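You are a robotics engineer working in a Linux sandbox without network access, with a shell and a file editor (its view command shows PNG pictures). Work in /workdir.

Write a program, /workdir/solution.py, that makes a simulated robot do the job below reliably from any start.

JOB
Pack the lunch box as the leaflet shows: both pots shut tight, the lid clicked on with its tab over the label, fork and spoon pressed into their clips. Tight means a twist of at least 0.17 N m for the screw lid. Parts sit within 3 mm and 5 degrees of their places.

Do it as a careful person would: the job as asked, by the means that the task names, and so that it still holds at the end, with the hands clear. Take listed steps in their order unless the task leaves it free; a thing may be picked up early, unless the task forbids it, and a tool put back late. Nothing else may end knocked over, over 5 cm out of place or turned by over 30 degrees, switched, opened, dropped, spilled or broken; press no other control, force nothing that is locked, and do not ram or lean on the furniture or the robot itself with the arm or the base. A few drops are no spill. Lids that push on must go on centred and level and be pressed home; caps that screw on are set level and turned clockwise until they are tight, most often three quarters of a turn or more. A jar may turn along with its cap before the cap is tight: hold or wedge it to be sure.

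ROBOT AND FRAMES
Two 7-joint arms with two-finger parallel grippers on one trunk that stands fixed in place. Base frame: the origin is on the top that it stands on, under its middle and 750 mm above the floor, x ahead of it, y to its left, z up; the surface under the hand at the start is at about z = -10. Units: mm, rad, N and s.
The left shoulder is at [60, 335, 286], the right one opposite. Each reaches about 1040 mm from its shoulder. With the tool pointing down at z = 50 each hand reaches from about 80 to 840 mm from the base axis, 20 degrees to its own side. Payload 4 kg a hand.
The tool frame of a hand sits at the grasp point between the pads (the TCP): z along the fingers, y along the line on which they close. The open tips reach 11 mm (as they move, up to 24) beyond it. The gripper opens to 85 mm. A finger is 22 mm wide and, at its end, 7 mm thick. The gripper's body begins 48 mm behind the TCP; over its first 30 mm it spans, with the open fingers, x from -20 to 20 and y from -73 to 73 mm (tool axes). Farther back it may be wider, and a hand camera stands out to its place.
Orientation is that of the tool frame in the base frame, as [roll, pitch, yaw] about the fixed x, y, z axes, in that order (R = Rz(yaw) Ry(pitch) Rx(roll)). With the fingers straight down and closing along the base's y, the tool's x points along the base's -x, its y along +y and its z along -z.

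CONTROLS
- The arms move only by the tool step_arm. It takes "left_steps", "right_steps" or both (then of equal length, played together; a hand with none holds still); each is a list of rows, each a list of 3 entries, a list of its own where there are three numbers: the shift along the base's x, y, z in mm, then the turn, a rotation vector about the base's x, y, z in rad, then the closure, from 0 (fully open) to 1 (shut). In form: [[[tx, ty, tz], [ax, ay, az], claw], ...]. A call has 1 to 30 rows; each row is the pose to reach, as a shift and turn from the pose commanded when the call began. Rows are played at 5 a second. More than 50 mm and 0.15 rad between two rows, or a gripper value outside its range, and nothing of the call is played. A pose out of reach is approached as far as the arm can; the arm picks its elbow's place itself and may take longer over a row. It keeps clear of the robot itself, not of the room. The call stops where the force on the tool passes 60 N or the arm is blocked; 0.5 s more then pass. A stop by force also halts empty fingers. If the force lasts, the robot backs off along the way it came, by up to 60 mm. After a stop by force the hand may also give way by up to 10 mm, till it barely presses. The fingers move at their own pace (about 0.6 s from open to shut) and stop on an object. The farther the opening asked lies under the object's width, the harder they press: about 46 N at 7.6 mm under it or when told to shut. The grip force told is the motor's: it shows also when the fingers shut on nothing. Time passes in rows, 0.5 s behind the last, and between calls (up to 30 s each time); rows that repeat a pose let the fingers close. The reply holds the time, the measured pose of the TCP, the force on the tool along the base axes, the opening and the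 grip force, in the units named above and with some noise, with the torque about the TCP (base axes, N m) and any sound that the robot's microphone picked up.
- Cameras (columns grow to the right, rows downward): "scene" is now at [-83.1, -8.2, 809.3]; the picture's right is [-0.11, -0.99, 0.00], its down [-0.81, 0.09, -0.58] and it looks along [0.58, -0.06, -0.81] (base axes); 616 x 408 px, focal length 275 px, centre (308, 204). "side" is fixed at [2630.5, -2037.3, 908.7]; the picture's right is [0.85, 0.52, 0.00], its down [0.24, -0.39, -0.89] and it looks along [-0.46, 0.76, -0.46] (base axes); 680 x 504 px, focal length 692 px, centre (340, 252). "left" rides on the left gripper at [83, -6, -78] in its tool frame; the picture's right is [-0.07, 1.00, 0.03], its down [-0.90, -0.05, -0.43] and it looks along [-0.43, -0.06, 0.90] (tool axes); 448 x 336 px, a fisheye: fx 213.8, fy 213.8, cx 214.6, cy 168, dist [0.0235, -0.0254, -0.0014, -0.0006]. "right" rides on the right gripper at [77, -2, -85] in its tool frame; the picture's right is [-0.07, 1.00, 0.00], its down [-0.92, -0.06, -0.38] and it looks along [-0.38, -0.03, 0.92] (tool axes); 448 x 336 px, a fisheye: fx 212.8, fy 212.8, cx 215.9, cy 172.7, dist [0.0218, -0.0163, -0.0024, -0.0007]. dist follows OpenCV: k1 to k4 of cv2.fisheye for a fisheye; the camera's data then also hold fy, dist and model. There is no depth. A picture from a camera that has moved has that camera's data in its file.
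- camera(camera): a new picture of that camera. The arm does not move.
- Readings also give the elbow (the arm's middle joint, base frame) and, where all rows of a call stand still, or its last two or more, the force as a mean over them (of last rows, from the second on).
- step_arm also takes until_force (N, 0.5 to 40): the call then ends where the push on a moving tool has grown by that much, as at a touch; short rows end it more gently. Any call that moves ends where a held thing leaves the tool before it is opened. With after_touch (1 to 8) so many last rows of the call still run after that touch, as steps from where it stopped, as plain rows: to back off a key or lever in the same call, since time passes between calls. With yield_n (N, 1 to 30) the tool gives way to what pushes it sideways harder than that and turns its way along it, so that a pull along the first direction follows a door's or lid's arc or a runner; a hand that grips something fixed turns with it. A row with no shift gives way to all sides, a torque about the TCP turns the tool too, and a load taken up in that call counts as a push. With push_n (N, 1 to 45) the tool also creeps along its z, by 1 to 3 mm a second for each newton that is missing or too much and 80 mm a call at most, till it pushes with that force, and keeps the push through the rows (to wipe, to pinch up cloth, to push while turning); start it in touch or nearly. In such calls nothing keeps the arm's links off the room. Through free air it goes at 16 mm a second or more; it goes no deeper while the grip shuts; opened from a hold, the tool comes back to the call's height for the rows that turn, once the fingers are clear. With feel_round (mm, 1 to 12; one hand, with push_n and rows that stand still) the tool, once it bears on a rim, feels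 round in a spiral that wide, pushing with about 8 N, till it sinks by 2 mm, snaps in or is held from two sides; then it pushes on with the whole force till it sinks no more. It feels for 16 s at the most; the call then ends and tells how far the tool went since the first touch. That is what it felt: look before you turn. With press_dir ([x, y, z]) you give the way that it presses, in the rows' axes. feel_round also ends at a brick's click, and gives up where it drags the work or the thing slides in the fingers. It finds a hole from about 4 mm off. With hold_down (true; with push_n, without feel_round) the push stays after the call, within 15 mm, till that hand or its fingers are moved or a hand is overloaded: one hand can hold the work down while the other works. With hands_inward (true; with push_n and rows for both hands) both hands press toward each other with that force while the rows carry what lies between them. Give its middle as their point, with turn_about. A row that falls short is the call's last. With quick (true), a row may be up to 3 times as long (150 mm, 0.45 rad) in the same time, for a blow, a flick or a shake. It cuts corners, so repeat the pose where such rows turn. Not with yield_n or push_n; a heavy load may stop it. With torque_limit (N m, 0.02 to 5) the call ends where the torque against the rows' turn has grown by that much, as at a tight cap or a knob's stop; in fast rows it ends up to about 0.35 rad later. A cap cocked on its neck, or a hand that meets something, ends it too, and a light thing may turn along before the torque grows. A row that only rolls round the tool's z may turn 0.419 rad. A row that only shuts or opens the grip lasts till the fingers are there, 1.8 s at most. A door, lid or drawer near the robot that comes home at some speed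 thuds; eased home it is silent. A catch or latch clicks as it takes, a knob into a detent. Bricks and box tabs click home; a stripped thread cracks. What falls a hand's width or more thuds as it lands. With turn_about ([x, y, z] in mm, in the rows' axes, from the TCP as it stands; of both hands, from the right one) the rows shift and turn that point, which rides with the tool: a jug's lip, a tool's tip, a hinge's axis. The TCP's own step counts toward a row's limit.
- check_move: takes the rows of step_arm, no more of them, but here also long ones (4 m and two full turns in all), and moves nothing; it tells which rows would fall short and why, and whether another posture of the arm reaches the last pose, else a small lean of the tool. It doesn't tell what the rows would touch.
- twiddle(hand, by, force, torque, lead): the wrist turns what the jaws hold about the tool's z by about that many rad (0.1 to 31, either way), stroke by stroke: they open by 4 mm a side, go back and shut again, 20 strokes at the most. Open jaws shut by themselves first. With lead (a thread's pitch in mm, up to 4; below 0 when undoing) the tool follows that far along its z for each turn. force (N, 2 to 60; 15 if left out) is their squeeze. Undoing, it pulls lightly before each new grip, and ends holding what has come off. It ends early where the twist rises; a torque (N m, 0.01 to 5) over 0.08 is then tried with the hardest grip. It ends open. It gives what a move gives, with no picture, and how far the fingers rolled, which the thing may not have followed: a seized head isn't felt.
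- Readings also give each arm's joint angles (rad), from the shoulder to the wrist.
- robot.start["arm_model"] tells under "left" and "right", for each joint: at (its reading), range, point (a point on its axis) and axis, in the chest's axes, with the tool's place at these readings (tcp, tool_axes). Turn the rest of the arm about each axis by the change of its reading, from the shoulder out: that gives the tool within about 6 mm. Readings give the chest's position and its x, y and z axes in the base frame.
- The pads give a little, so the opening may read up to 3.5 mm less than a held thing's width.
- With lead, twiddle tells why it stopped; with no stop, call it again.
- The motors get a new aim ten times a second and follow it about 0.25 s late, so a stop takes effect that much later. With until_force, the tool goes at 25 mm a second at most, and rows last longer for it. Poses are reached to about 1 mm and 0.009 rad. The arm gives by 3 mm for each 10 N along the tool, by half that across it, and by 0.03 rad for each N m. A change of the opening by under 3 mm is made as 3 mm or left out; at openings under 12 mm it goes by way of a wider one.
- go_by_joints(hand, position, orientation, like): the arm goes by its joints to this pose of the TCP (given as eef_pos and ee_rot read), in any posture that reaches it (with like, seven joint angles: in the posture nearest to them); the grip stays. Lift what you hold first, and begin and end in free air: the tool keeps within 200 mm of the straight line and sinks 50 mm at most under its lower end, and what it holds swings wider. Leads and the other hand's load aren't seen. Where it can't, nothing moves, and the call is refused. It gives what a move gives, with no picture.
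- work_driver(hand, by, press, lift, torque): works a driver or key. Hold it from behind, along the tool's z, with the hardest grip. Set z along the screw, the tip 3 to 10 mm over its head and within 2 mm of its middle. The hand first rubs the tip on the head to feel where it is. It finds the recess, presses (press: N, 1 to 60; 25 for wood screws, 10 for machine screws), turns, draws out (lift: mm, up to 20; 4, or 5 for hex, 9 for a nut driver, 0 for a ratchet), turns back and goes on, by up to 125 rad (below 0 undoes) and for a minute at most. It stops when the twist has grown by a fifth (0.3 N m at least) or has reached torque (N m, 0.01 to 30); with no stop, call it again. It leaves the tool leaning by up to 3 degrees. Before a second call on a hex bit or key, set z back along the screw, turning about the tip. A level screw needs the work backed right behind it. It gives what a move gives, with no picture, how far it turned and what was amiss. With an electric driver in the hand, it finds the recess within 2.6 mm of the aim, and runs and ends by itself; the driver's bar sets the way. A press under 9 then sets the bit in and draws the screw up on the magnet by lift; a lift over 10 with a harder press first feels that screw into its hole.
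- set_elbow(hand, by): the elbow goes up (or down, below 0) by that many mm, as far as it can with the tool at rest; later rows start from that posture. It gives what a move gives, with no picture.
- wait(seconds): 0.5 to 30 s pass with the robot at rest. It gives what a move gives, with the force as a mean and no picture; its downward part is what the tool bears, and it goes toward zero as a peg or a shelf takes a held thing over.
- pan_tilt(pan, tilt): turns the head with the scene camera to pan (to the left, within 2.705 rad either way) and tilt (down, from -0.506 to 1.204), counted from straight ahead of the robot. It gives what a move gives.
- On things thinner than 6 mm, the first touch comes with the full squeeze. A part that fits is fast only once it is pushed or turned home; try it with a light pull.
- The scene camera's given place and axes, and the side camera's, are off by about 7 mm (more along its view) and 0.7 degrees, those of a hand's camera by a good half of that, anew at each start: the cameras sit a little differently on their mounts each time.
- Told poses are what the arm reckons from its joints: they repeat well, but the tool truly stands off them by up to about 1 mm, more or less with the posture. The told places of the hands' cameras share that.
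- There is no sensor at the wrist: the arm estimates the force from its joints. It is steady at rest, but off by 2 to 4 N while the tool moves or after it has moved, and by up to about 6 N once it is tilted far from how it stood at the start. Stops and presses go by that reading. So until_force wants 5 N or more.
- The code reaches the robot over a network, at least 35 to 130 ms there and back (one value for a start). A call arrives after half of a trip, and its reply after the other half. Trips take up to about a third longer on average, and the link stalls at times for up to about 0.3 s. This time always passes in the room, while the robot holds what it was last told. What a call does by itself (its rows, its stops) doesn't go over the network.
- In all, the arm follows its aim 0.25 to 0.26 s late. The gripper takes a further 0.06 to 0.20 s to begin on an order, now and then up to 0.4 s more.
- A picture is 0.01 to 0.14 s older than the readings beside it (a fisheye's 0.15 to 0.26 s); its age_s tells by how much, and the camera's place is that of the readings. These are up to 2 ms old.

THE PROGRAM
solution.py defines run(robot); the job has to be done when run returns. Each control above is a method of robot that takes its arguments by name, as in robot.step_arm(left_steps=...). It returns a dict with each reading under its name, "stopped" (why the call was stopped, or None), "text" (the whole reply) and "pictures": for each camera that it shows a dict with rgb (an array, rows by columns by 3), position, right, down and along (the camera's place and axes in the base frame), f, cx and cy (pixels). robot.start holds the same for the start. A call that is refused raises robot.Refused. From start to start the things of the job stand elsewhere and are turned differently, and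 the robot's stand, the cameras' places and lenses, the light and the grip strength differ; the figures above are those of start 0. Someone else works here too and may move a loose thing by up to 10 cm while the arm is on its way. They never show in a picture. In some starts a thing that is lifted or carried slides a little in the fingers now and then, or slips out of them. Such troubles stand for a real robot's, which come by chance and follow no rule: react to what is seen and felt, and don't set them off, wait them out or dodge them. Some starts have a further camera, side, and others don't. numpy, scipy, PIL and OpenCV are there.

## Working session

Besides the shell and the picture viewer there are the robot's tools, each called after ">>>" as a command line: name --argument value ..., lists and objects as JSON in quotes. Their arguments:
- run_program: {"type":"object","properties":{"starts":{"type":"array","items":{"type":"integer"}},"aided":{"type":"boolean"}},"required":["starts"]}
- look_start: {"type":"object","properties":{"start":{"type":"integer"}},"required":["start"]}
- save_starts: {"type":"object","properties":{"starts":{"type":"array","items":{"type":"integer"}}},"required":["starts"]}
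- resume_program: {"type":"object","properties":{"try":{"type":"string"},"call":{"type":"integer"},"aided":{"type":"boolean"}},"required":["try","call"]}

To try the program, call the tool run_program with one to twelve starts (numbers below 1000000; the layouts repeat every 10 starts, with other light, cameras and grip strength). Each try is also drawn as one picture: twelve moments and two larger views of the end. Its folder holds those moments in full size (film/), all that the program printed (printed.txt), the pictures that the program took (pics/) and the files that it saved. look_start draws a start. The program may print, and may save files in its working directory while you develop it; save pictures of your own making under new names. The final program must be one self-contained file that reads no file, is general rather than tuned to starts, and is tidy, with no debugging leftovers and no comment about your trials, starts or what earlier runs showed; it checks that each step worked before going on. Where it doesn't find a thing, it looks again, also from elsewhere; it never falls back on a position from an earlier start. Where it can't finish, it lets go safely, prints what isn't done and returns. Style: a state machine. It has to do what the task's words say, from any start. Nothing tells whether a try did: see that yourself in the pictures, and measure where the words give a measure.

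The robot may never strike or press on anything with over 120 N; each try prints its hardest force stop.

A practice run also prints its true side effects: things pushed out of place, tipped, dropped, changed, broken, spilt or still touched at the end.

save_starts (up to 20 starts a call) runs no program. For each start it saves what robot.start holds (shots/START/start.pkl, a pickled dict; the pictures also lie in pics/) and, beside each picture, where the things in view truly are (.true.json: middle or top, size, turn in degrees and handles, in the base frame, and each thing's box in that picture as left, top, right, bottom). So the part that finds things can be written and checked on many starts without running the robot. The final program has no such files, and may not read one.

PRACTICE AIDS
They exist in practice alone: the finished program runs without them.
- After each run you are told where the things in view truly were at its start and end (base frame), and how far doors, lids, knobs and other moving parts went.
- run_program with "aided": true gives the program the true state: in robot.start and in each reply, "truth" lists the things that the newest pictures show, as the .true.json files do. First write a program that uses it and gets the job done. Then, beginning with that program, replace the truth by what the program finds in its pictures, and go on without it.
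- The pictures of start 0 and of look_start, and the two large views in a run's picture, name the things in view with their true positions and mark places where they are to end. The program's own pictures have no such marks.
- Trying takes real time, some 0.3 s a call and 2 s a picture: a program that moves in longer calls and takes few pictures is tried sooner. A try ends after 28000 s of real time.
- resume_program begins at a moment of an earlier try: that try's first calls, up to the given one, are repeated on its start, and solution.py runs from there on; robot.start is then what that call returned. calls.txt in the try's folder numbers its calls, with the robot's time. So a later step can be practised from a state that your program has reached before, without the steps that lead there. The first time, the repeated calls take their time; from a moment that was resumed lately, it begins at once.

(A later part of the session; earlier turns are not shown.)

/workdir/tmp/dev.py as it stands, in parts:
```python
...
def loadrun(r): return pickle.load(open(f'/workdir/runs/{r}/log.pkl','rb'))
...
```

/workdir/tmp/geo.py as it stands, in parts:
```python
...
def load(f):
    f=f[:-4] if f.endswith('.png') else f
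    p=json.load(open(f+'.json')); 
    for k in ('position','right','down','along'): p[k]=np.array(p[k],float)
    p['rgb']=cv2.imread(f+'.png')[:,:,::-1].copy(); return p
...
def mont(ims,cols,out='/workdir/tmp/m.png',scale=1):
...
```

>>> run_program --starts '[0,12,3,4,15,7,8,9]' --aided true

```text
start 0: the program ran to its end; ended at 246 s after 176 calls; force stops 0; side effects: none; picture: runs/010_start0/film.png
truly, at the start (base frame, mm): long divider middle [362.0, -115.0, 21.0], turned -71.0 degrees; short divider middle [607.0, -220.0, 21.0], turned 76.0 degrees; short divider middle [596.0, -10.0, 21.0], turned -85.0 degrees; dip pot middle [364.0, 30.0, 19.0], turned 94.0 degrees; raisin pot middle [422.0, 194.0, 19.0], turned -100.0 degrees; baking cup middle [517.0, 42.0, 13.0], turned 94.0 degrees; mini quiche middle [580.0, 109.0, 15.0], turned -102.0 degrees; baking cup middle [511.0, 125.0, 13.0], turned 94.0 degrees; mini quiche middle [368.0, 102.0, 15.0], turned -149.0 degrees; clementine middle [483.0, 206.0, 21.0], turned 29.0 degrees; ice pack middle [349.0, 205.0, 14.0], turned -12.0 degrees; snap lid middle [422.0, 49.0, 7.0], turned -153.0 degrees; screw lid middle [438.0, 110.0, 7.0], turned 60.0 degrees; lunch box lid middle [460.0, -374.0, 16.0], turned -86.0 degrees; lunch fork middle [574.0, -384.0, 13.0], turned -76.0 degrees; lunch spoon middle [628.0, -373.0, 13.0], turned 94.0 degrees
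truly, at the end (base frame, mm): long divider middle [362.0, -115.0, 21.0], turned -71.0 degrees; short divider middle [607.0, -220.0, 21.0], turned 76.0 degrees; short divider middle [595.0, -10.0, 21.0], turned -85.0 degrees; dip pot middle [364.0, 30.0, 19.0], turned 94.0 degrees; raisin pot middle [455.0, -150.0, 23.0], turned 84.0 degrees; baking cup middle [517.0, 42.0, 13.0], turned 97.0 degrees; mini quiche middle [580.0, 109.0, 15.0], turned -102.0 degrees; baking cup middle [511.0, 125.0, 13.0], turned 94.0 degrees; mini quiche middle [367.0, 102.0, 15.0], turned -149.0 degrees; clementine middle [525.0, 214.0, 21.0], turned 28.0 degrees; ice pack middle [349.0, 205.0, 14.0], turned -12.0 degrees; snap lid middle [422.0, 49.0, 7.0], turned -153.0 degrees; screw lid middle [455.0, -150.0, 38.0], turned 89.0 degrees; lunch box lid middle [460.0, -374.0, 16.0], turned -86.0 degrees; lunch fork middle [574.0, -384.0, 13.0], turned -76.0 degrees; lunch spoon middle [627.0, -373.0, 13.0], turned 94.0 degrees
scale 1.0
cup [(44, 44.4, 0.0, 0.0, 0, False), (40, 39.2, 4.7, 0.0, 0, True), (36, 35.2, 0.5, 0.0, 0, False), (32, 31.2, 0.2, 0.0, 0, False)]
cap on 35.0 0 [1. 0.]
spun (215.0, -79.0, [481.0, -132.0, 40.0]) [-0.7 -1.2 14. ]
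spun (20.0, -125.0, [482.0, -134.0, 38.0]) [-0.4 -1.1 13.1]
push 0 [-0.9 -0.1  0. ] Tz -0.154 [-0.14 -0.12 -0.2  -0.23 -0.09 -0.16 -0.12 -0.15 -0.21 -0.12] (20.0, -125.0, [484.0, -132.0, 38.0])
push 25 [ 3.  -1.9 21.8] Tz -0.104 [-0.01 -0.15 -0.19 -0.16 -0.12 -0.03 -0.06 -0.1  -0.06 -0.16] (16.0, 154.0, [478.0, -134.0, 38.0])
push 52 [ 3.6 -0.5 36. ] Tz -0.049 [-0.17  0.05 -0.24  0.05 -0.06 -0.02  0.01 -0.03 -0.1   0.02] (5.0, 116.0, [467.0, -141.0, 38.0])
slide 1 [-6.64 -1.74 37.5 ] [-8.21 14.04 57.9 ] 
slide -1 [-0.15 -2.19 37.1 ] [-8.18 14.44 58.  ] (5.0, 116.0, [466.0, -141.0, 38.0])
slide -1 [ 5.75 -0.9  36.4 ] [-9.16 14.71 58.4 ] (5.0, 116.0, [465.0, -142.0, 38.0])
slide 1 [-1.34 -0.51 37.6 ] [-9.45 14.93 58.1 ] 
(4.0, 117.0, [473.0, -133.0, 38.0])
free [(0.05, ''), (0.05, ''), (0.1, ''), (0.1, ''), (0.15, ''), (0.15, '')]
loaded [(0.1, '2 ', -0.07, -0.17, 2.9), (0.15, '5 ', -0.13, -0.23, 4.8), (0.2, '', -0.08, -0.12, 27.6), (0.25, '', 0.11, -0.11, 44.5), (0.3, '3 ', 0.01, -0.22, 6.0), (0.35, '', 0.07, -0.13, 28.3)] (5.0, 85.0, [457.0, -150.0, 38.0])

start 12: the program ran to its end; ended at 240 s after 175 calls; force stops 0; side effects: none; picture: runs/010_start12/film.png
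truly, at the start (base frame, mm): long divider middle [341.0, -109.0, 22.0], turned -71.0 degrees; short divider middle [592.0, -179.0, 22.0], turned 114.0 degrees; short divider middle [578.0, -9.0, 22.0], turned 118.0 degrees; dip pot middle [311.0, 111.0, 21.0], turned -128.0 degrees; raisin pot middle [321.0, 51.0, 21.0], turned -65.0 degrees; baking cup middle [496.0, 61.0, 14.0], turned 95.0 degrees; mini quiche middle [566.0, 134.0, 16.0], turned 3.0 degrees; baking cup middle [488.0, 145.0, 14.0], turned 95.0 degrees; mini quiche middle [302.0, 204.0, 16.0], turned -97.0 degrees; clementine middle [458.0, 246.0, 23.0], turned -159.0 degrees; ice pack middle [392.0, 232.0, 16.0], turned -60.0 degrees; snap lid middle [401.0, 39.0, 9.0], turned 89.0 degrees; screw lid middle [399.0, 124.0, 9.0], turned 136.0 degrees; lunch box lid middle [450.0, -381.0, 18.0], turned -94.0 degrees; lunch fork middle [569.0, -360.0, 14.0], turned -85.0 degrees; lunch spoon middle [609.0, -347.0, 15.0], turned 84.0 degrees
truly, at the end (base frame, mm): long divider middle [340.0, -109.0, 22.0], turned -71.0 degrees; short divider middle [592.0, -179.0, 22.0], turned 114.0 degrees; short divider middle [577.0, -9.0, 22.0], turned 118.0 degrees; dip pot middle [311.0, 111.0, 21.0], turned -128.0 degrees; raisin pot middle [437.0, -125.0, 25.0], turned -116.0 degrees; baking cup middle [494.0, 63.0, 14.0], turned 100.0 degrees; mini quiche middle [566.0, 134.0, 16.0], turned 3.0 degrees; baking cup middle [488.0, 145.0, 14.0], turned 95.0 degrees; mini quiche middle [301.0, 203.0, 16.0], turned -97.0 degrees; clementine middle [458.0, 246.0, 23.0], turned -159.0 degrees; ice pack middle [392.0, 232.0, 16.0], turned -60.0 degrees; snap lid middle [401.0, 39.0, 9.0], turned 89.0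 degrees; screw lid middle [437.0, -125.0, 40.0], turned 115.0 degrees; lunch box lid middle [450.0, -382.0, 18.0], turned -94.0 degrees; lunch fork middle [568.0, -361.0, 14.0], turned -85.0 degrees; lunch spoon middle [609.0, -347.0, 15.0], turned 84.0 degrees
scale 1.0134529147982063
cup [(44, 44.4, 0.1, 0.0, 2, False), (40, 39.6, 5.9, 0.0, 0, True), (36, 36.4, 0.2, 0.0, 0, False), (32, 32.5, 4.6, 0.0, 0, False)]
cap on 38.0 0 [-1.  0.]
spun (250.0, -44.0, [462.0, -118.0, 44.0]) [-0.2 -1.2 10.1]
spun (25.0, -59.0, [464.0, -119.0, 41.0]) [ 0.8 -2.5  9.5]
push 0 [-1. -1.  0.] Tz 0.047 [ 0.11  0.09  0.15  0.03 -0.02  0.07 -0.04 -0.06  0.1   0.04] (24.0, -58.0, [465.0, -117.0, 41.0])
push 25 [ 0.3 -2.6  1.7] Tz 0.06 [ 0.01  0.14  0.03  0.    0.09  0.22  0.06  0.   -0.02  0.07] (345.0, -103.0, [459.0, -122.0, 41.0])
push 52 [ 3.2 -2.  42.2] Tz 0.096 [ 0.18  0.15  0.17  0.05 -0.02  0.07 -0.01  0.12  0.06  0.19] (260.0, -104.0, [452.0, -123.0, 40.0])
slide 1 [-8.04 -2.41 43.5 ] [-9.98 14.36 65.5 ] 
slide -1 [-0.33 -2.58 42.2 ] [-9.95 14.66 65.6 ] (260.0, -104.0, [451.0, -123.0, 40.0])
slide -1 [ 5.18 -2.76 42.5 ] [-10.33  14.9   65.7 ] (260.0, -104.0, [451.0, -123.0, 40.0])
slide 1 [-1.97 -1.84 42.9 ] [-10.31  15.1   65.6 ] 
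(259.0, -103.0, [458.0, -115.0, 40.0])
free [(0.05, ''), (0.05, '3 '), (0.1, ''), (0.1, ''), (0.15, ''), (0.15, '')]
loaded [(0.1, '', 0.07, 0.13, 33.0), (0.15, '5 ', 0.01, 0.04, 4.8), (0.2, '', 0.09, 0.11, 29.7), (0.25, '', 0.3, 0.19, 41.4), (0.3, '', 0.26, 0.04, 44.8), (0.35, '', 0.2, 0.28, 54.4)] (231.0, -116.0, [437.0, -125.0, 39.0])

start 3: the program ran to its end; ended at 255 s after 177 calls; force stops 0; side effects: none; picture: runs/010_start3/film.png
truly, at the start (base frame, mm): long divider middle [348.0, -66.0, 23.0], turned -87.0 degrees; short divider middle [604.0, -157.0, 23.0], turned 109.0 degrees; short divider middle [592.0, 25.0, 23.0], turned 117.0 degrees; dip pot middle [433.0, 273.0, 21.0], turned 133.0 degrees; raisin pot middle [517.0, 298.0, 21.0], turned 26.0 degrees; baking cup middle [512.0, 119.0, 14.0], turned 93.0 degrees; mini quiche middle [360.0, 193.0, 16.0], turned -42.0 degrees; baking cup middle [508.0, 206.0, 14.0], turned 93.0 degrees; mini quiche middle [351.0, 127.0, 16.0], turned 63.0 degrees; clementine middle [349.0, 278.0, 23.0], turned 179.0 degrees; ice pack middle [586.0, 210.0, 16.0], turned 54.0 degrees; snap lid middle [444.0, 188.0, 9.0], turned -160.0 degrees; screw lid middle [414.0, 100.0, 9.0], turned -90.0 degrees; lunch box lid middle [436.0, -345.0, 18.0], turned -91.0 degrees; lunch fork middle [552.0, -339.0, 14.0], turned -95.0 degrees; lunch spoon middle [614.0, -332.0, 15.0], turned 84.0 degrees
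truly, at the end (base frame, mm): long divider middle [348.0, -67.0, 23.0], turned -87.0 degrees; short divider middle [603.0, -157.0, 23.0], turned 109.0 degrees; short divider middle [591.0, 24.0, 23.0], turned 117.0 degrees; dip pot middle [432.0, 273.0, 21.0], turned 133.0 degrees; raisin pot middle [426.0, -79.0, 25.0], turned -43.0 degrees; baking cup middle [498.0, 105.0, 14.0], turned 101.0 degrees; mini quiche middle [360.0, 193.0, 16.0], turned -42.0 degrees; baking cup middle [507.0, 206.0, 14.0], turned 93.0 degrees; mini quiche middle [350.0, 126.0, 16.0], turned 63.0 degrees; clementine middle [348.0, 278.0, 23.0], turned 179.0 degrees; ice pack middle [586.0, 210.0, 16.0], turned 54.0 degrees; snap lid middle [443.0, 188.0, 9.0], turned -160.0 degrees; screw lid middle [426.0, -79.0, 41.0], turned 30.0 degrees; lunch box lid middle [436.0, -345.0, 18.0], turned -91.0 degrees; lunch fork middle [552.0, -339.0, 14.0], turned -95.0 degrees; lunch spoon middle [613.0, -332.0, 15.0], turned 84.0 degrees
scale 1.053811659192825
cup [(44, 46.3, 0.1, -1.0, 0, False), (40, 41.2, 0.1, -1.0, 0, False), (36, 37.9, 0.0, -1.0, 0, False), (32, 34.0, 0.0, -1.0, 0, False)]
cap on 39.0 0 [0. 0.]
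spun (105.0, -22.0, [473.0, -64.0, 45.0]) [-0.5  1.5 11.5]
spun (225.0, -23.0, [473.0, -64.0, 42.0]) [ 0.  -0.2 13.3]
push 0 [-0.6  1.4  0. ] Tz 0.041 [ 0.04  0.02  0.22  0.01  0.06  0.11 -0.06 -0.09  0.06  0.04] (225.0, -23.0, [474.0, -62.0, 42.0])
push 25 [ 0.1 -0.5 20.8] Tz 0.05 [ 0.1   0.05 -0.06  0.12  0.13 -0.03  0.03  0.28 -0.04 -0.08] (141.0, -25.0, [469.0, -64.0, 41.0])
push 52 [ 5.3  2.3 38.2] Tz 0.065 [ 0.1   0.12  0.21 -0.01  0.   -0.11  0.16 -0.03  0.11  0.1 ] (73.0, -27.0, [460.0, -74.0, 41.0])
slide 1 [-3.36 -4.93 35.7 ] [-9.09 10.68 61.  ] 
slide -1 [ 4.28 -4.33 39.9 ] [-9.36 11.19 60.4 ] (73.0, -27.0, [459.0, -74.0, 41.0])
slide -1 [ 9.03 -3.58 38.7 ] [-10.23  11.94  60.8 ] (73.0, -27.0, [458.0, -75.0, 41.0])
slide 1 [ 2.38 -2.33 40.3 ] [-10.42  12.05  60.6 ] 
(74.0, -27.0, [465.0, -67.0, 41.0])
free [(0.05, ''), (0.05, ''), (0.1, '4 '), (0.1, ''), (0.15, ''), (0.15, '')]
loaded [(0.1, '2 ', -0.05, 0.07, 1.9), (0.15, '3 ', 0.12, 0.04, 3.4), (0.2, '', 0.16, 0.06, 31.2), (0.25, '', 0.2, 0.26, 42.4), (0.3, '4 ', 0.11, -0.08, 5.8), (0.35, '', 0.19, 0.08, 29.3)] (72.0, -43.0, [432.0, -81.0, 41.0])

start 4: the program ran to its end; ended at 253 s after 177 calls; force stops 0; side effects: none; picture: runs/010_start4/film.png
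truly, at the start (base frame, mm): long divider middle [338.0, -110.0, 23.0], turned -79.0 degrees; short divider middle [590.0, -157.0, 23.0], turned 66.0 degrees; short divider middle [577.0, 19.0, 23.0], turned 78.0 degrees; dip pot middle [302.0, 222.0, 21.0], turned -1.0 degrees; raisin pot middle [316.0, 160.0, 21.0], turned 21.0 degrees; baking cup middle [491.0, 91.0, 14.0], turned 98.0 degrees; mini quiche middle [409.0, 247.0, 16.0], turned 137.0 degrees; baking cup middle [480.0, 175.0, 14.0], turned 98.0 degrees; mini quiche middle [469.0, 259.0, 16.0], turned 179.0 degrees; clementine middle [327.0, 92.0, 23.0], turned -62.0 degrees; ice pack middle [553.0, 169.0, 16.0], turned -121.0 degrees; snap lid middle [407.0, 176.0, 9.0], turned -25.0 degrees; screw lid middle [425.0, 71.0, 9.0], turned 131.0 degrees; lunch box lid middle [453.0, -332.0, 18.0], turned -87.0 degrees; lunch fork middle [572.0, -330.0, 15.0], turned -89.0 degrees; lunch spoon middle [629.0, -323.0, 15.0], turned 98.0 degrees
truly, at the end (base frame, mm): long divider middle [338.0, -110.0, 23.0], turned -79.0 degrees; short divider middle [590.0, -158.0, 23.0], turned 66.0 degrees; short divider middle [576.0, 19.0, 23.0], turned 78.0 degrees; dip pot middle [302.0, 221.0, 21.0], turned -1.0 degrees; raisin pot middle [447.0, -112.0, 25.0], turned 3.0 degrees; baking cup middle [478.0, 107.0, 14.0], turned 86.0 degrees; mini quiche middle [409.0, 247.0, 16.0], turned 137.0 degrees; baking cup middle [480.0, 175.0, 14.0], turned 98.0 degrees; mini quiche middle [468.0, 259.0, 16.0], turned 179.0 degrees; clementine middle [327.0, 91.0, 23.0], turned -62.0 degrees; ice pack middle [553.0, 169.0, 16.0], turned -121.0 degrees; snap lid middle [407.0, 176.0, 9.0], turned -25.0 degrees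; screw lid middle [447.0, -112.0, 40.0], turned -53.0 degrees; lunch box lid middle [453.0, -332.0, 18.0], turned -87.0 degrees; lunch fork middle [572.0, -330.0, 15.0], turned -89.0 degrees; lunch spoon middle [628.0, -323.0, 15.0], turned 98.0 degrees
scale 1.0134529147982063
cup [(44, 44.3, 0.1, 0.0, 0, False), (40, 39.7, 4.3, 0.0, 0, True), (36, 36.8, 0.1, 0.0, 0, False), (32, 32.8, 0.1, 0.0, 0, False)]
cap on 38.0 0 [0. 0.]
spun (327.0, 53.0, [471.0, -88.0, 44.0]) [ 1.8 -1.5 10.6]
spun (89.0, 50.0, [470.0, -88.0, 42.0]) [ 0.9 -2.3 12.8]
push 0 [-1.5  0.3 -0.6] Tz 0.117 [-0.02  0.04  0.19  0.07  0.17  0.22  0.01  0.15  0.21  0.13] (89.0, 50.0, [472.0, -85.0, 42.0])
push 25 [-0.4  0.4 19.9] Tz 0.13 [0.06 0.2  0.01 0.17 0.18 0.07 0.12 0.13 0.15 0.21] (8.0, 46.0, [467.0, -88.0, 41.0])
push 52 [ 3.2 -1.8 36.2] Tz 0.212 [0.19 0.27 0.37 0.28 0.18 0.15 0.2  0.09 0.06 0.33] (305.0, 32.0, [450.0, -101.0, 40.0])
slide 1 [-7.46 -1.37 37.8 ] [-9.49 13.19 58.3 ] 
slide -1 [-0.65 -1.73 37.1 ] [-9.33 13.58 58.4 ] (304.0, 32.0, [449.0, -100.0, 40.0])
slide -1 [ 5.27 -2.05 36.4 ] [-10.05  14.18  58.4 ] (305.0, 32.0, [448.0, -101.0, 40.0])
slide 1 [-1.99 -0.53 37.6 ] [-10.31  14.52  58.2 ] 
(305.0, 32.0, [455.0, -92.0, 40.0])
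free [(0.05, '2 '), (0.05, '3 '), (0.1, '4 '), (0.1, ''), (0.15, ''), (0.15, '')]
loaded [(0.1, '3 ', 0.1, 0.05, 5.0), (0.15, '3 ', 0.13, 0.09, 5.0), (0.2, '', 0.39, 0.18, 29.4), (0.25, '5 ', 0.23, 0.17, 6.4), (0.3, '6 ', 0.24, 0.13, 3.5), (0.35, '', 0.38, 0.23, 26.5)] (304.0, 4.0, [450.0, -110.0, 40.0])

start 15: the program ran to its end; ended at 242 s after 175 calls; force stops 0; side effects: none; picture: runs/010_start15/film.png
truly, at the start (base frame, mm): long divider middle [327.0, -14.0, 25.0], turned -82.0 degrees; short divider middle [582.0, -90.0, 25.0], turned -59.0 degrees; short divider middle [570.0, 102.0, 25.0], turned -78.0 degrees; dip pot middle [424.0, 354.0, 23.0], turned 171.0 degrees; raisin pot middle [363.0, 317.0, 23.0], turned 3.0 degrees; baking cup middle [468.0, 180.0, 16.0], turned 98.0 degrees; mini quiche middle [300.0, 311.0, 18.0], turned 127.0 degrees; baking cup middle [456.0, 264.0, 16.0], turned 98.0 degrees; mini quiche middle [312.0, 137.0, 18.0], turned -159.0 degrees; clementine middle [308.0, 227.0, 25.0], turned -172.0 degrees; ice pack middle [529.0, 264.0, 18.0], turned 5.0 degrees; snap lid middle [382.0, 243.0, 11.0], turned 167.0 degrees; screw lid middle [403.0, 163.0, 11.0], turned -8.0 degrees; lunch box lid middle [439.0, -279.0, 20.0], turned -80.0 degrees; lunch fork middle [568.0, -249.0, 16.0], turned -70.0 degrees; lunch spoon middle [605.0, -246.0, 17.0], turned 102.0 degrees
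truly, at the end (base frame, mm): long divider middle [327.0, -14.0, 25.0], turned -82.0 degrees; short divider middle [582.0, -90.0, 25.0], turned -59.0 degrees; short divider middle [569.0, 102.0, 25.0], turned -78.0 degrees; dip pot middle [424.0, 353.0, 23.0], turned 171.0 degrees; raisin pot middle [426.0, -38.0, 27.0], turned -40.0 degrees; baking cup middle [453.0, 197.0, 16.0], turned 97.0 degrees; mini quiche middle [299.0, 310.0, 18.0], turned 127.0 degrees; baking cup middle [456.0, 264.0, 16.0], turned 98.0 degrees; mini quiche middle [311.0, 137.0, 18.0], turned -159.0 degrees; clementine middle [308.0, 227.0, 25.0], turned -172.0 degrees; ice pack middle [529.0, 263.0, 18.0], turned 5.0 degrees; snap lid middle [382.0, 243.0, 11.0], turned 167.0 degrees; screw lid middle [426.0, -38.0, 42.0], turned -11.0 degrees; lunch box lid middle [439.0, -279.0, 20.0], turned -80.0 degrees; lunch fork middle [567.0, -250.0, 16.0], turned -70.0 degrees; lunch spoon middle [604.0, -247.0, 17.0], turned 102.0 degrees
scale 1.0179372197309418
cup [(44, 45.3, 0.1, 0.0, 3, False), (40, 40.3, 7.0, 0.0, 0, True), (36, 36.3, 0.0, 0.0, 0, False), (32, 32.5, 0.1, 0.0, 0, False)]
cap on 38.0 0 [0. 0.]
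spun (44.0, 24.0, [447.0, 1.0, 46.0]) [-0.4 -1.5 12.4]
spun (174.0, 14.0, [445.0, 0.0, 44.0]) [ 0.3 -3.2 12.5]
push 0 [ 0.5 -0.7 -2.8] Tz 0.06 [ 0.09  0.05  0.04  0.08  0.05 -0.07  0.17 -0.03  0.1   0.12] (173.0, 14.0, [447.0, 4.0, 44.0])
push 25 [ 2.7  2.5 20.7] Tz 0.077 [ 0.02  0.1   0.07  0.24  0.02  0.14 -0.06  0.17  0.08 -0.01] (88.0, 14.0, [444.0, 2.0, 43.0])
push 52 [ 5.4  5.1 38.8] Tz 0.155 [ 0.06 -0.09  0.04  0.17  0.22  0.19  0.21  0.33  0.29  0.13] (29.0, -3.0, [437.0, -10.0, 42.0])
slide 1 [-2.77 -6.07 39.9 ] [-7.51  8.68 60.9 ] 
slide -1 [ 4.47 -8.4  37.5 ] [-7.98  8.95 60.1 ] (30.0, -4.0, [435.0, -11.0, 42.0])
slide -1 [ 7.48 -4.99 35.9 ] [-10.7   11.15  58.2 ] (30.0, -4.0, [433.0, -13.0, 42.0])
slide 1 [ 1.17 -4.61 36.2 ] [-10.86  11.47  58.1 ] 
(30.0, -4.0, [438.0, -5.0, 42.0])
free [(0.05, ''), (0.05, '2 '), (0.1, ''), (0.1, '4 '), (0.15, ''), (0.15, '')]
loaded [(0.1, '2 ', -0.02, 0.0, 3.6), (0.15, '3 ', 0.09, -0.03, 4.0), (0.2, '3 ', 0.18, -0.05, 4.9), (0.25, '', 0.04, 0.04, 30.5), (0.3, '3 ', 0.16, -0.05, 4.3), (0.35, '6 ', 0.04, 0.16, 3.4)] (29.0, -39.0, [417.0, -39.0, 42.0])

start 7: the program ran to its end; ended at 237 s after 176 calls; force stops 0; side effects: none; picture: runs/010_start7/film.png
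truly, at the start (base frame, mm): long divider middle [332.0, -60.0, 25.0], turned -86.0 degrees; short divider middle [600.0, -119.0, 25.0], turned -73.0 degrees; short divider middle [584.0, 47.0, 25.0], turned -58.0 degrees; dip pot middle [354.0, 110.0, 24.0], turned 37.0 degrees; raisin pot middle [459.0, 330.0, 24.0], turned 132.0 degrees; baking cup middle [493.0, 146.0, 17.0], turned 96.0 degrees; mini quiche middle [571.0, 245.0, 19.0], turned -143.0 degrees; baking cup middle [484.0, 232.0, 17.0], turned 96.0 degrees; mini quiche middle [319.0, 308.0, 19.0], turned 173.0 degrees; clementine middle [319.0, 234.0, 26.0], turned -167.0 degrees; ice pack middle [397.0, 321.0, 18.0], turned 103.0 degrees; snap lid middle [428.0, 133.0, 11.0], turned 33.0 degrees; screw lid middle [417.0, 201.0, 11.0], turned 175.0 degrees; lunch box lid middle [446.0, -287.0, 20.0], turned 86.0 degrees; lunch fork middle [582.0, -279.0, 17.0], turned -83.0 degrees; lunch spoon middle [620.0, -280.0, 17.0], turned 96.0 degrees
truly, at the end (base frame, mm): long divider middle [331.0, -60.0, 25.0], turned -86.0 degrees; short divider middle [599.0, -119.0, 25.0], turned -73.0 degrees; short divider middle [583.0, 47.0, 25.0], turned -58.0 degrees; dip pot middle [354.0, 110.0, 24.0], turned 37.0 degrees; raisin pot middle [440.0, -53.0, 27.0], turned -12.0 degrees; baking cup middle [480.0, 165.0, 17.0], turned 93.0 degrees; mini quiche middle [571.0, 245.0, 19.0], turned -143.0 degrees; baking cup middle [484.0, 232.0, 17.0], turned 96.0 degrees; mini quiche middle [319.0, 308.0, 19.0], turned 173.0 degrees; clementine middle [319.0, 234.0, 26.0], turned -167.0 degrees; ice pack middle [397.0, 321.0, 18.0], turned 103.0 degrees; snap lid middle [428.0, 133.0, 11.0], turned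 33.0 degrees; screw lid middle [440.0, -53.0, 43.0], turned 173.0 degrees; lunch box lid middle [445.0, -288.0, 20.0], turned 86.0 degrees; lunch fork middle [582.0, -279.0, 17.0], turned -83.0 degrees; lunch spoon middle [620.0, -280.0, 17.0], turned 96.0 degrees
scale 1.0358744394618835
cup [(44, 45.1, 0.0, 0.0, 4, False), (40, 42.0, 0.1, 0.0, 0, False), (36, 38.1, 0.0, 0.0, 0, False), (32, 32.8, 0.0, 0.0, 0, False)]
cap on 38.0 0 [0. 0.]
spun (89.0, 146.0, [462.0, -35.0, 46.0]) [ 0.2  1.3 12.2]
spun (218.0, 136.0, [464.0, -36.0, 43.0]) [ 0.5 -0.9 11. ]
push 0 [ 0.   0.6 -1.2] Tz 0.108 [ 0.07 -0.04  0.13  0.05  0.06  0.2   0.26  0.17  0.03  0.15] (218.0, 136.0, [465.0, -34.0, 43.0])
push 25 [ 0.9  0.5 22.5] Tz 0.217 [0.1  0.15 0.26 0.24 0.36 0.09 0.12 0.38 0.39 0.08] (192.0, 78.0, [458.0, -35.0, 43.0])
107 press p [-4.7  5.5 68.2] yaw -88.3 F [-0.4 -0.8  4.1] T [0.14 0.09 0.07] g 28.4 0.9 row 2 (right hand): the held thing left the tool; 
push 52 [ 2.2  3.6 34.5] Tz 0.142 [0.12 0.23 0.26 0.11 0.15 0.13 0.16 0.02 0.19 0.05] (186.0, 3.0, [460.0, -41.0, 43.0])
slide 1 [-2.86 -0.4  34.2 ] [-8.29  9.11 66.4 ] 
slide -1 [ 3.3  -2.06 33.1 ] [-8.46  9.43 66.4 ] (186.0, 3.0, [460.0, -41.0, 43.0])
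slide -1 [ 6.78 -2.42 33.5 ] [-11.17  10.42  66.3 ] (186.0, 3.0, [459.0, -43.0, 43.0])
slide 1 [ 0.19 -1.03 34.6 ] [-10.86  10.48  66.1 ] 
(186.0, 3.0, [462.0, -36.0, 43.0])
free [(0.05, '2 '), (0.05, ''), (0.1, ''), (0.1, '3 '), (0.15, '3 '), (0.15, '')]
loaded [(0.1, '2 ', 0.05, 0.08, 2.4), (0.15, '2 ', 0.05, 0.0, 3.6), (0.2, '2 ', -0.06, 0.1, 4.2), (0.25, '4 ', 0.06, -0.04, 3.2), (0.3, '', 0.03, 0.23, 27.2), (0.35, '3 ', 0.14, -0.03, 5.9)] (185.0, -12.0, [442.0, -52.0, 43.0])

start 8: the program ran to its end; ended at 251 s after 175 calls; force stops 0; side effects: none; picture: runs/010_start8/film.png
truly, at the start (base frame, mm): long divider middle [322.0, -49.0, 26.0], turned 96.0 degrees; short divider middle [571.0, -62.0, 26.0], turned 111.0 degrees; short divider middle [560.0, 112.0, 26.0], turned -58.0 degrees; dip pot middle [309.0, 207.0, 24.0], turned -26.0 degrees; raisin pot middle [367.0, 339.0, 24.0], turned 178.0 degrees; baking cup middle [473.0, 166.0, 17.0], turned 98.0 degrees; mini quiche middle [306.0, 142.0, 19.0], turned 104.0 degrees; baking cup middle [461.0, 251.0, 17.0], turned 98.0 degrees; mini quiche middle [547.0, 263.0, 19.0], turned 153.0 degrees; clementine middle [315.0, 297.0, 26.0], turned 167.0 degrees; ice pack middle [445.0, 342.0, 19.0], turned -15.0 degrees; snap lid middle [409.0, 150.0, 12.0], turned -44.0 degrees; screw lid middle [372.0, 240.0, 12.0], turned -3.0 degrees; lunch box lid middle [437.0, -263.0, 21.0], turned -86.0 degrees; lunch fork middle [567.0, -257.0, 18.0], turned 98.0 degrees; lunch spoon middle [618.0, -266.0, 18.0], turned 112.0 degrees
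truly, at the end (base frame, mm): long divider middle [322.0, -49.0, 26.0], turned 96.0 degrees; short divider middle [571.0, -62.0, 26.0], turned 111.0 degrees; short divider middle [560.0, 112.0, 26.0], turned -58.0 degrees; dip pot middle [308.0, 207.0, 24.0], turned -26.0 degrees; raisin pot middle [429.0, -44.0, 28.0], turned 38.0 degrees; baking cup middle [456.0, 177.0, 17.0], turned 116.0 degrees; mini quiche middle [306.0, 142.0, 19.0], turned 104.0 degrees; baking cup middle [461.0, 251.0, 17.0], turned 98.0 degrees; mini quiche middle [547.0, 263.0, 19.0], turned 153.0 degrees; clementine middle [315.0, 297.0, 26.0], turned 167.0 degrees; ice pack middle [445.0, 342.0, 19.0], turned -15.0 degrees; snap lid middle [408.0, 150.0, 12.0], turned -44.0 degrees; screw lid middle [429.0, -44.0, 43.0], turned 28.0 degrees; lunch box lid middle [437.0, -264.0, 21.0], turned -86.0 degrees; lunch fork middle [567.0, -257.0, 18.0], turned 98.0 degrees; lunch spoon middle [618.0, -266.0, 18.0], turned 112.0 degrees
scale 1.0269058295964126
cup [(44, 45.2, 0.1, 0.0, 0, False), (40, 40.7, 0.6, 0.0, 0, False), (36, 37.2, 5.3, 0.0, 0, False), (32, 31.2, 0.0, 0.0, 0, False)]
cap on 38.0 0 [1. 0.]
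spun (333.0, 146.0, [451.0, -15.0, 47.0]) [-1.7 -2.3 11.4]
spun (115.0, 123.0, [453.0, -18.0, 45.0]) [ 1.8 -2.3 12.2]
push 0 [0.4 2.4 1. ] Tz 0.003 [-0.04 -0.01 -0.02  0.09  0.01  0.01  0.07 -0.04  0.   -0.04] (115.0, 123.0, [453.0, -16.0, 45.0])
push 25 [0.  0.4 4.4] Tz 0.043 [ 0.03  0.1   0.15  0.11  0.02  0.01  0.02 -0.04 -0.01  0.04] (53.0, 100.0, [449.0, -18.0, 44.0])
push 52 [ 3.7  2.5 39.6] Tz 0.076 [ 0.02 -0.1   0.02 -0.06  0.01  0.09  0.25  0.2   0.24  0.09] (350.0, 77.0, [448.0, -21.0, 43.0])
slide 1 [-4.83 -2.05 46.  ] [-11.68   7.36  66.  ] 
slide -1 [ 1.92 -2.89 44.8 ] [-11.75   7.57  66.1 ] (350.0, 77.0, [448.0, -21.0, 43.0])
slide -1 [ 8.4  -4.21 43.7 ] [-12.66   8.3   66.4 ] (349.0, 78.0, [447.0, -22.0, 43.0])
slide 1 [ 1.54 -1.23 45.1 ] [-12.27   8.15  66.3 ] 
(350.0, 77.0, [452.0, -12.0, 43.0])
free [(0.05, ''), (0.05, ''), (0.1, ''), (0.1, '4 '), (0.15, ''), (0.15, '')]
loaded [(0.1, '2 ', -0.02, -0.05, 2.5), (0.15, '2 ', -0.12, -0.02, 5.2), (0.2, '', 0.02, 0.01, 30.1), (0.25, '', -0.06, 0.13, 42.6), (0.3, '4 ', 0.01, 0.08, 1.5), (0.35, '', -0.06, 0.19, 23.5)] (350.0, 38.0, [428.0, -45.0, 45.0])

start 9: the program ran to its end; ended at 240 s after 176 calls; force stops 0; side effects: none; picture: runs/010_start9/film.png
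truly, at the start (base frame, mm): long divider middle [323.0, -18.0, 27.0], turned -102.0 degrees; short divider middle [531.0, -156.0, 27.0], turned 50.0 degrees; short divider middle [574.0, -2.0, 27.0], turned 83.0 degrees; dip pot middle [373.0, 119.0, 26.0], turned -29.0 degrees; raisin pot middle [479.0, 296.0, 26.0], turned 83.0 degrees; baking cup middle [516.0, 101.0, 19.0], turned 78.0 degrees; mini quiche middle [383.0, 201.0, 21.0], turned -67.0 degrees; baking cup middle [533.0, 182.0, 19.0], turned 78.0 degrees; mini quiche middle [535.0, 254.0, 21.0], turned 73.0 degrees; clementine middle [407.0, 280.0, 28.0], turned 75.0 degrees; ice pack middle [599.0, 153.0, 20.0], turned 165.0 degrees; snap lid middle [469.0, 206.0, 14.0], turned 100.0 degrees; screw lid middle [442.0, 98.0, 14.0], turned 104.0 degrees; lunch box lid middle [343.0, -280.0, 22.0], turned -112.0 degrees; lunch fork middle [457.0, -317.0, 19.0], turned -102.0 degrees; lunch spoon middle [507.0, -314.0, 20.0], turned 69.0 degrees
truly, at the end (base frame, mm): long divider middle [323.0, -19.0, 27.0], turned -102.0 degrees; short divider middle [531.0, -156.0, 27.0], turned 50.0 degrees; short divider middle [574.0, -2.0, 27.0], turned 83.0 degrees; dip pot middle [373.0, 119.0, 26.0], turned -29.0 degrees; raisin pot middle [404.0, -82.0, 29.0], turned -70.0 degrees; baking cup middle [506.0, 117.0, 19.0], turned 76.0 degrees; mini quiche middle [383.0, 200.0, 21.0], turned -67.0 degrees; baking cup middle [533.0, 182.0, 19.0], turned 78.0 degrees; mini quiche middle [535.0, 254.0, 21.0], turned 73.0 degrees; clementine middle [407.0, 279.0, 28.0], turned 75.0 degrees; ice pack middle [598.0, 152.0, 20.0], turned 165.0 degrees; snap lid middle [469.0, 206.0, 14.0], turned 100.0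 degrees; screw lid middle [404.0, -82.0, 44.0], turned 90.0 degrees; lunch box lid middle [343.0, -280.0, 22.0], turned -112.0 degrees; lunch fork middle [457.0, -317.0, 19.0], turned -102.0 degrees; lunch spoon middle [506.0, -314.0, 20.0], turned 69.0 degrees
scale 1.0
cup [(44, 44.4, 0.0, 0.0, 0, False), (40, 40.5, 0.1, 0.0, 0, False), (36, 36.3, 0.1, 0.0, 0, False), (32, 31.5, 0.1, 0.0, 0, False)]
cap on 36.0 0 [11. -8.]
spun (68.0, 95.0, [446.0, -66.0, 47.0]) [ 1.2  1.3 10.9]
spun (196.0, 87.0, [446.0, -69.0, 45.0]) [ 2.2  1.3 13.5]
push 0 [ 0.4 -0.3  2. ] Tz 0.016 [-0.09  0.04  0.08 -0.03 -0.01  0.05  0.03  0.05  0.05 -0.01] (196.0, 87.0, [447.0, -67.0, 45.0])
push 25 [ 1.6  1.3 19.8] Tz 0.096 [0.06 0.03 0.07 0.   0.16 0.13 0.17 0.14 0.05 0.15] (173.0, 24.0, [441.0, -69.0, 44.0])
push 52 [ 1.6  0.2 10.4] Tz 0.145 [ 0.22  0.32  0.26  0.26  0.22 -0.08 -0.01  0.09  0.14  0.03] (160.0, -46.0, [433.0, -70.0, 44.0])
slide 1 [-3.19  1.06  9.6 ] [-10.48  -6.37  64.6 ] 
slide -1 [3.19 0.37 9.1 ] [-12.59  -5.6   64.4 ] (160.0, -46.0, [433.0, -68.0, 45.0])
slide -1 [4.12 1.29 9.2 ] [-17.4   -5.59  64.6 ] (160.0, -46.0, [432.0, -73.0, 45.0])
slide 1 [-2.05  2.43 12.2 ] [-14.96  -6.    64.4 ] 
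(161.0, -47.0, [432.0, -68.0, 44.0])
free [(0.05, ''), (0.05, ''), (0.1, ''), (0.1, ''), (0.15, ''), (0.15, '')]
loaded [(0.1, '2 ', 0.06, -0.03, 3.3), (0.15, '3 ', 0.0, -0.01, 5.0), (0.2, '', -0.02, 0.03, 29.2), (0.25, '', 0.08, 0.04, 43.2), (0.3, '', 0.06, 0.05, 43.4), (0.35, '', 0.07, 0.0, 50.6)] (160.0, -70.0, [405.0, -82.0, 44.0])
```

```bash
cd /workdir/tmp && cat > t8.py <<'E'
from dev import *
ims=[]
for r in ('010_start0','010_start12','010_start4'):
  D=loadrun(r)
  for l in D[:5]: ims.append(l['pic']['rgb'][130:336,110:330])
D=loadrun('009_start0')
for l in D:
    if l['n'] in(103,122,147,172,201): ims.append(l['pic']['rgb'][130:336,110:330])
mont(ims,5,scale=1.3)
A=[];b=[]
for f in glob.glob('../runs/010_*/data.pkl'):
    for d in pickle.load(open(f,'rb')):
        if d['stopped']: continue
        J=d['J'];W=d['W']*[1,1,1,0,0,0];tau=J.T@W
        cols=[J[:,:4]@tau[:4]/1e6,J[:,4:]@tau[4:]/1e6,np.r_[W[:2],0,0,0,0],np.r_[0,0,W[2],0,0,0]]
        A.append(np.array(cols).T*np.array([1,1,1,100,100,100])[:,None]);b.append((d['moved']-d['cmd'])*[1,1,1,100,100,100])
A=np.vstack(A);b=np.concatenate(b);x=np.linalg.lstsq(A,b,rcond=None)[0];print(x,(A@x-b).reshape(-1,6).std(0),b.reshape(-1,6).std(0))
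for d in pickle.load(open('../runs/010_start4/data.pkl','rb'))[-8:]: print(d['cmd']*[1,1,1,100,100,100],d['moved']*[1,1,1,100,100,100],d['W'],d['W0'][2])
E
python3 t8.py
```

```text
[ 1.36  3.82 -0.43  0.17] [0.35 0.46 0.55 0.31 0.33 0.21] [1.22 0.72 1.88 0.39 0.48 0.22]
[-3.72 -2.4  -5.6  -0.68  1.24 -0.01] [-2.1  -1.8  -2.7  -0.39  0.43  0.2 ] [ 1.7  -0.4   6.6   0.22  0.19  0.06] -0.6
[-2.73 -1.75 -4.09 -0.5   0.9  -0.01] [-1.   -0.2   0.    0.02  0.5  -0.7 ] [ 0.6   1.1   4.1  -0.17 -0.21 -0.09] 6.0
[-2.12 -1.36 -3.19 -0.39  0.7  -0.01] [-0.5  -0.2  -0.2  -0.21 -0.19  0.  ] [ 0.9   1.9   4.3   0.15 -0.07 -0.01] 10.1
[-1.51 -0.97 -2.27 -0.27  0.5  -0.01] [-0.2  -0.7  -0.1   0.01  0.2   0.2 ] [ 0.6  -0.4   4.5   0.13 -0.03  0.03] 14.4
[-4.8  -2.93 -6.75 -1.    1.45  0.05] [-0.4  -0.3  -0.4   0.19  0.21 -0.5 ] [ 3.    0.9   9.6   0.19 -0.26 -0.09] 19.9
[-3.36 -2.05 -4.72 -0.7   1.02  0.03] [-0.9  -0.4  -0.3   0.21 -0.19 -0.  ] [3.9  1.4  5.8  0.13 0.14 0.06] 29.5
[-2.5  -1.53 -3.49 -0.52  0.76  0.02] [-0.4  -0.4  -0.2  -0.02  0.5   0.  ] [-0.5  -0.1   7.2   0.08 -0.06  0.04] 35.3
[-1.75 -1.08 -2.47 -0.37  0.53  0.02] [-0.3   0.    0.1  -0.51  0.18 -0.1 ] [ 1.8   0.8   3.2   0.07 -0.15 -0.04] 42.5
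```

View /workdir/tmp/m.png

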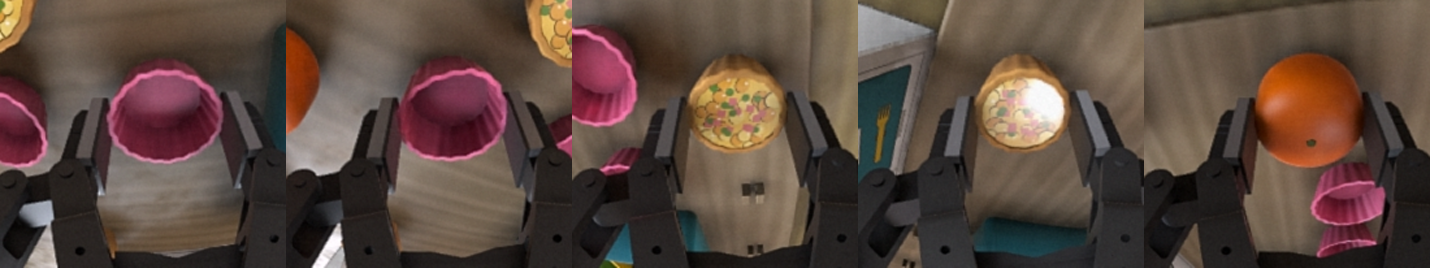

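```bash
cd /workdir/tmp && cat > t8.py <<'E'
from dev import *
ims=[]
for r in ('010_start0','010_start12','010_start4'):
  F=sorted(glob.glob(f'../runs/{r}/pics/*_left.png'))
  F=[f for f in F if '/000_' not in f]
  for f in F[:5]: ims.append(cv2.imread(f)[130:310,110:330,::-1])
mont(ims,5,scale=1.3)
E
python3 t8.py
```

```text
(no output)
```

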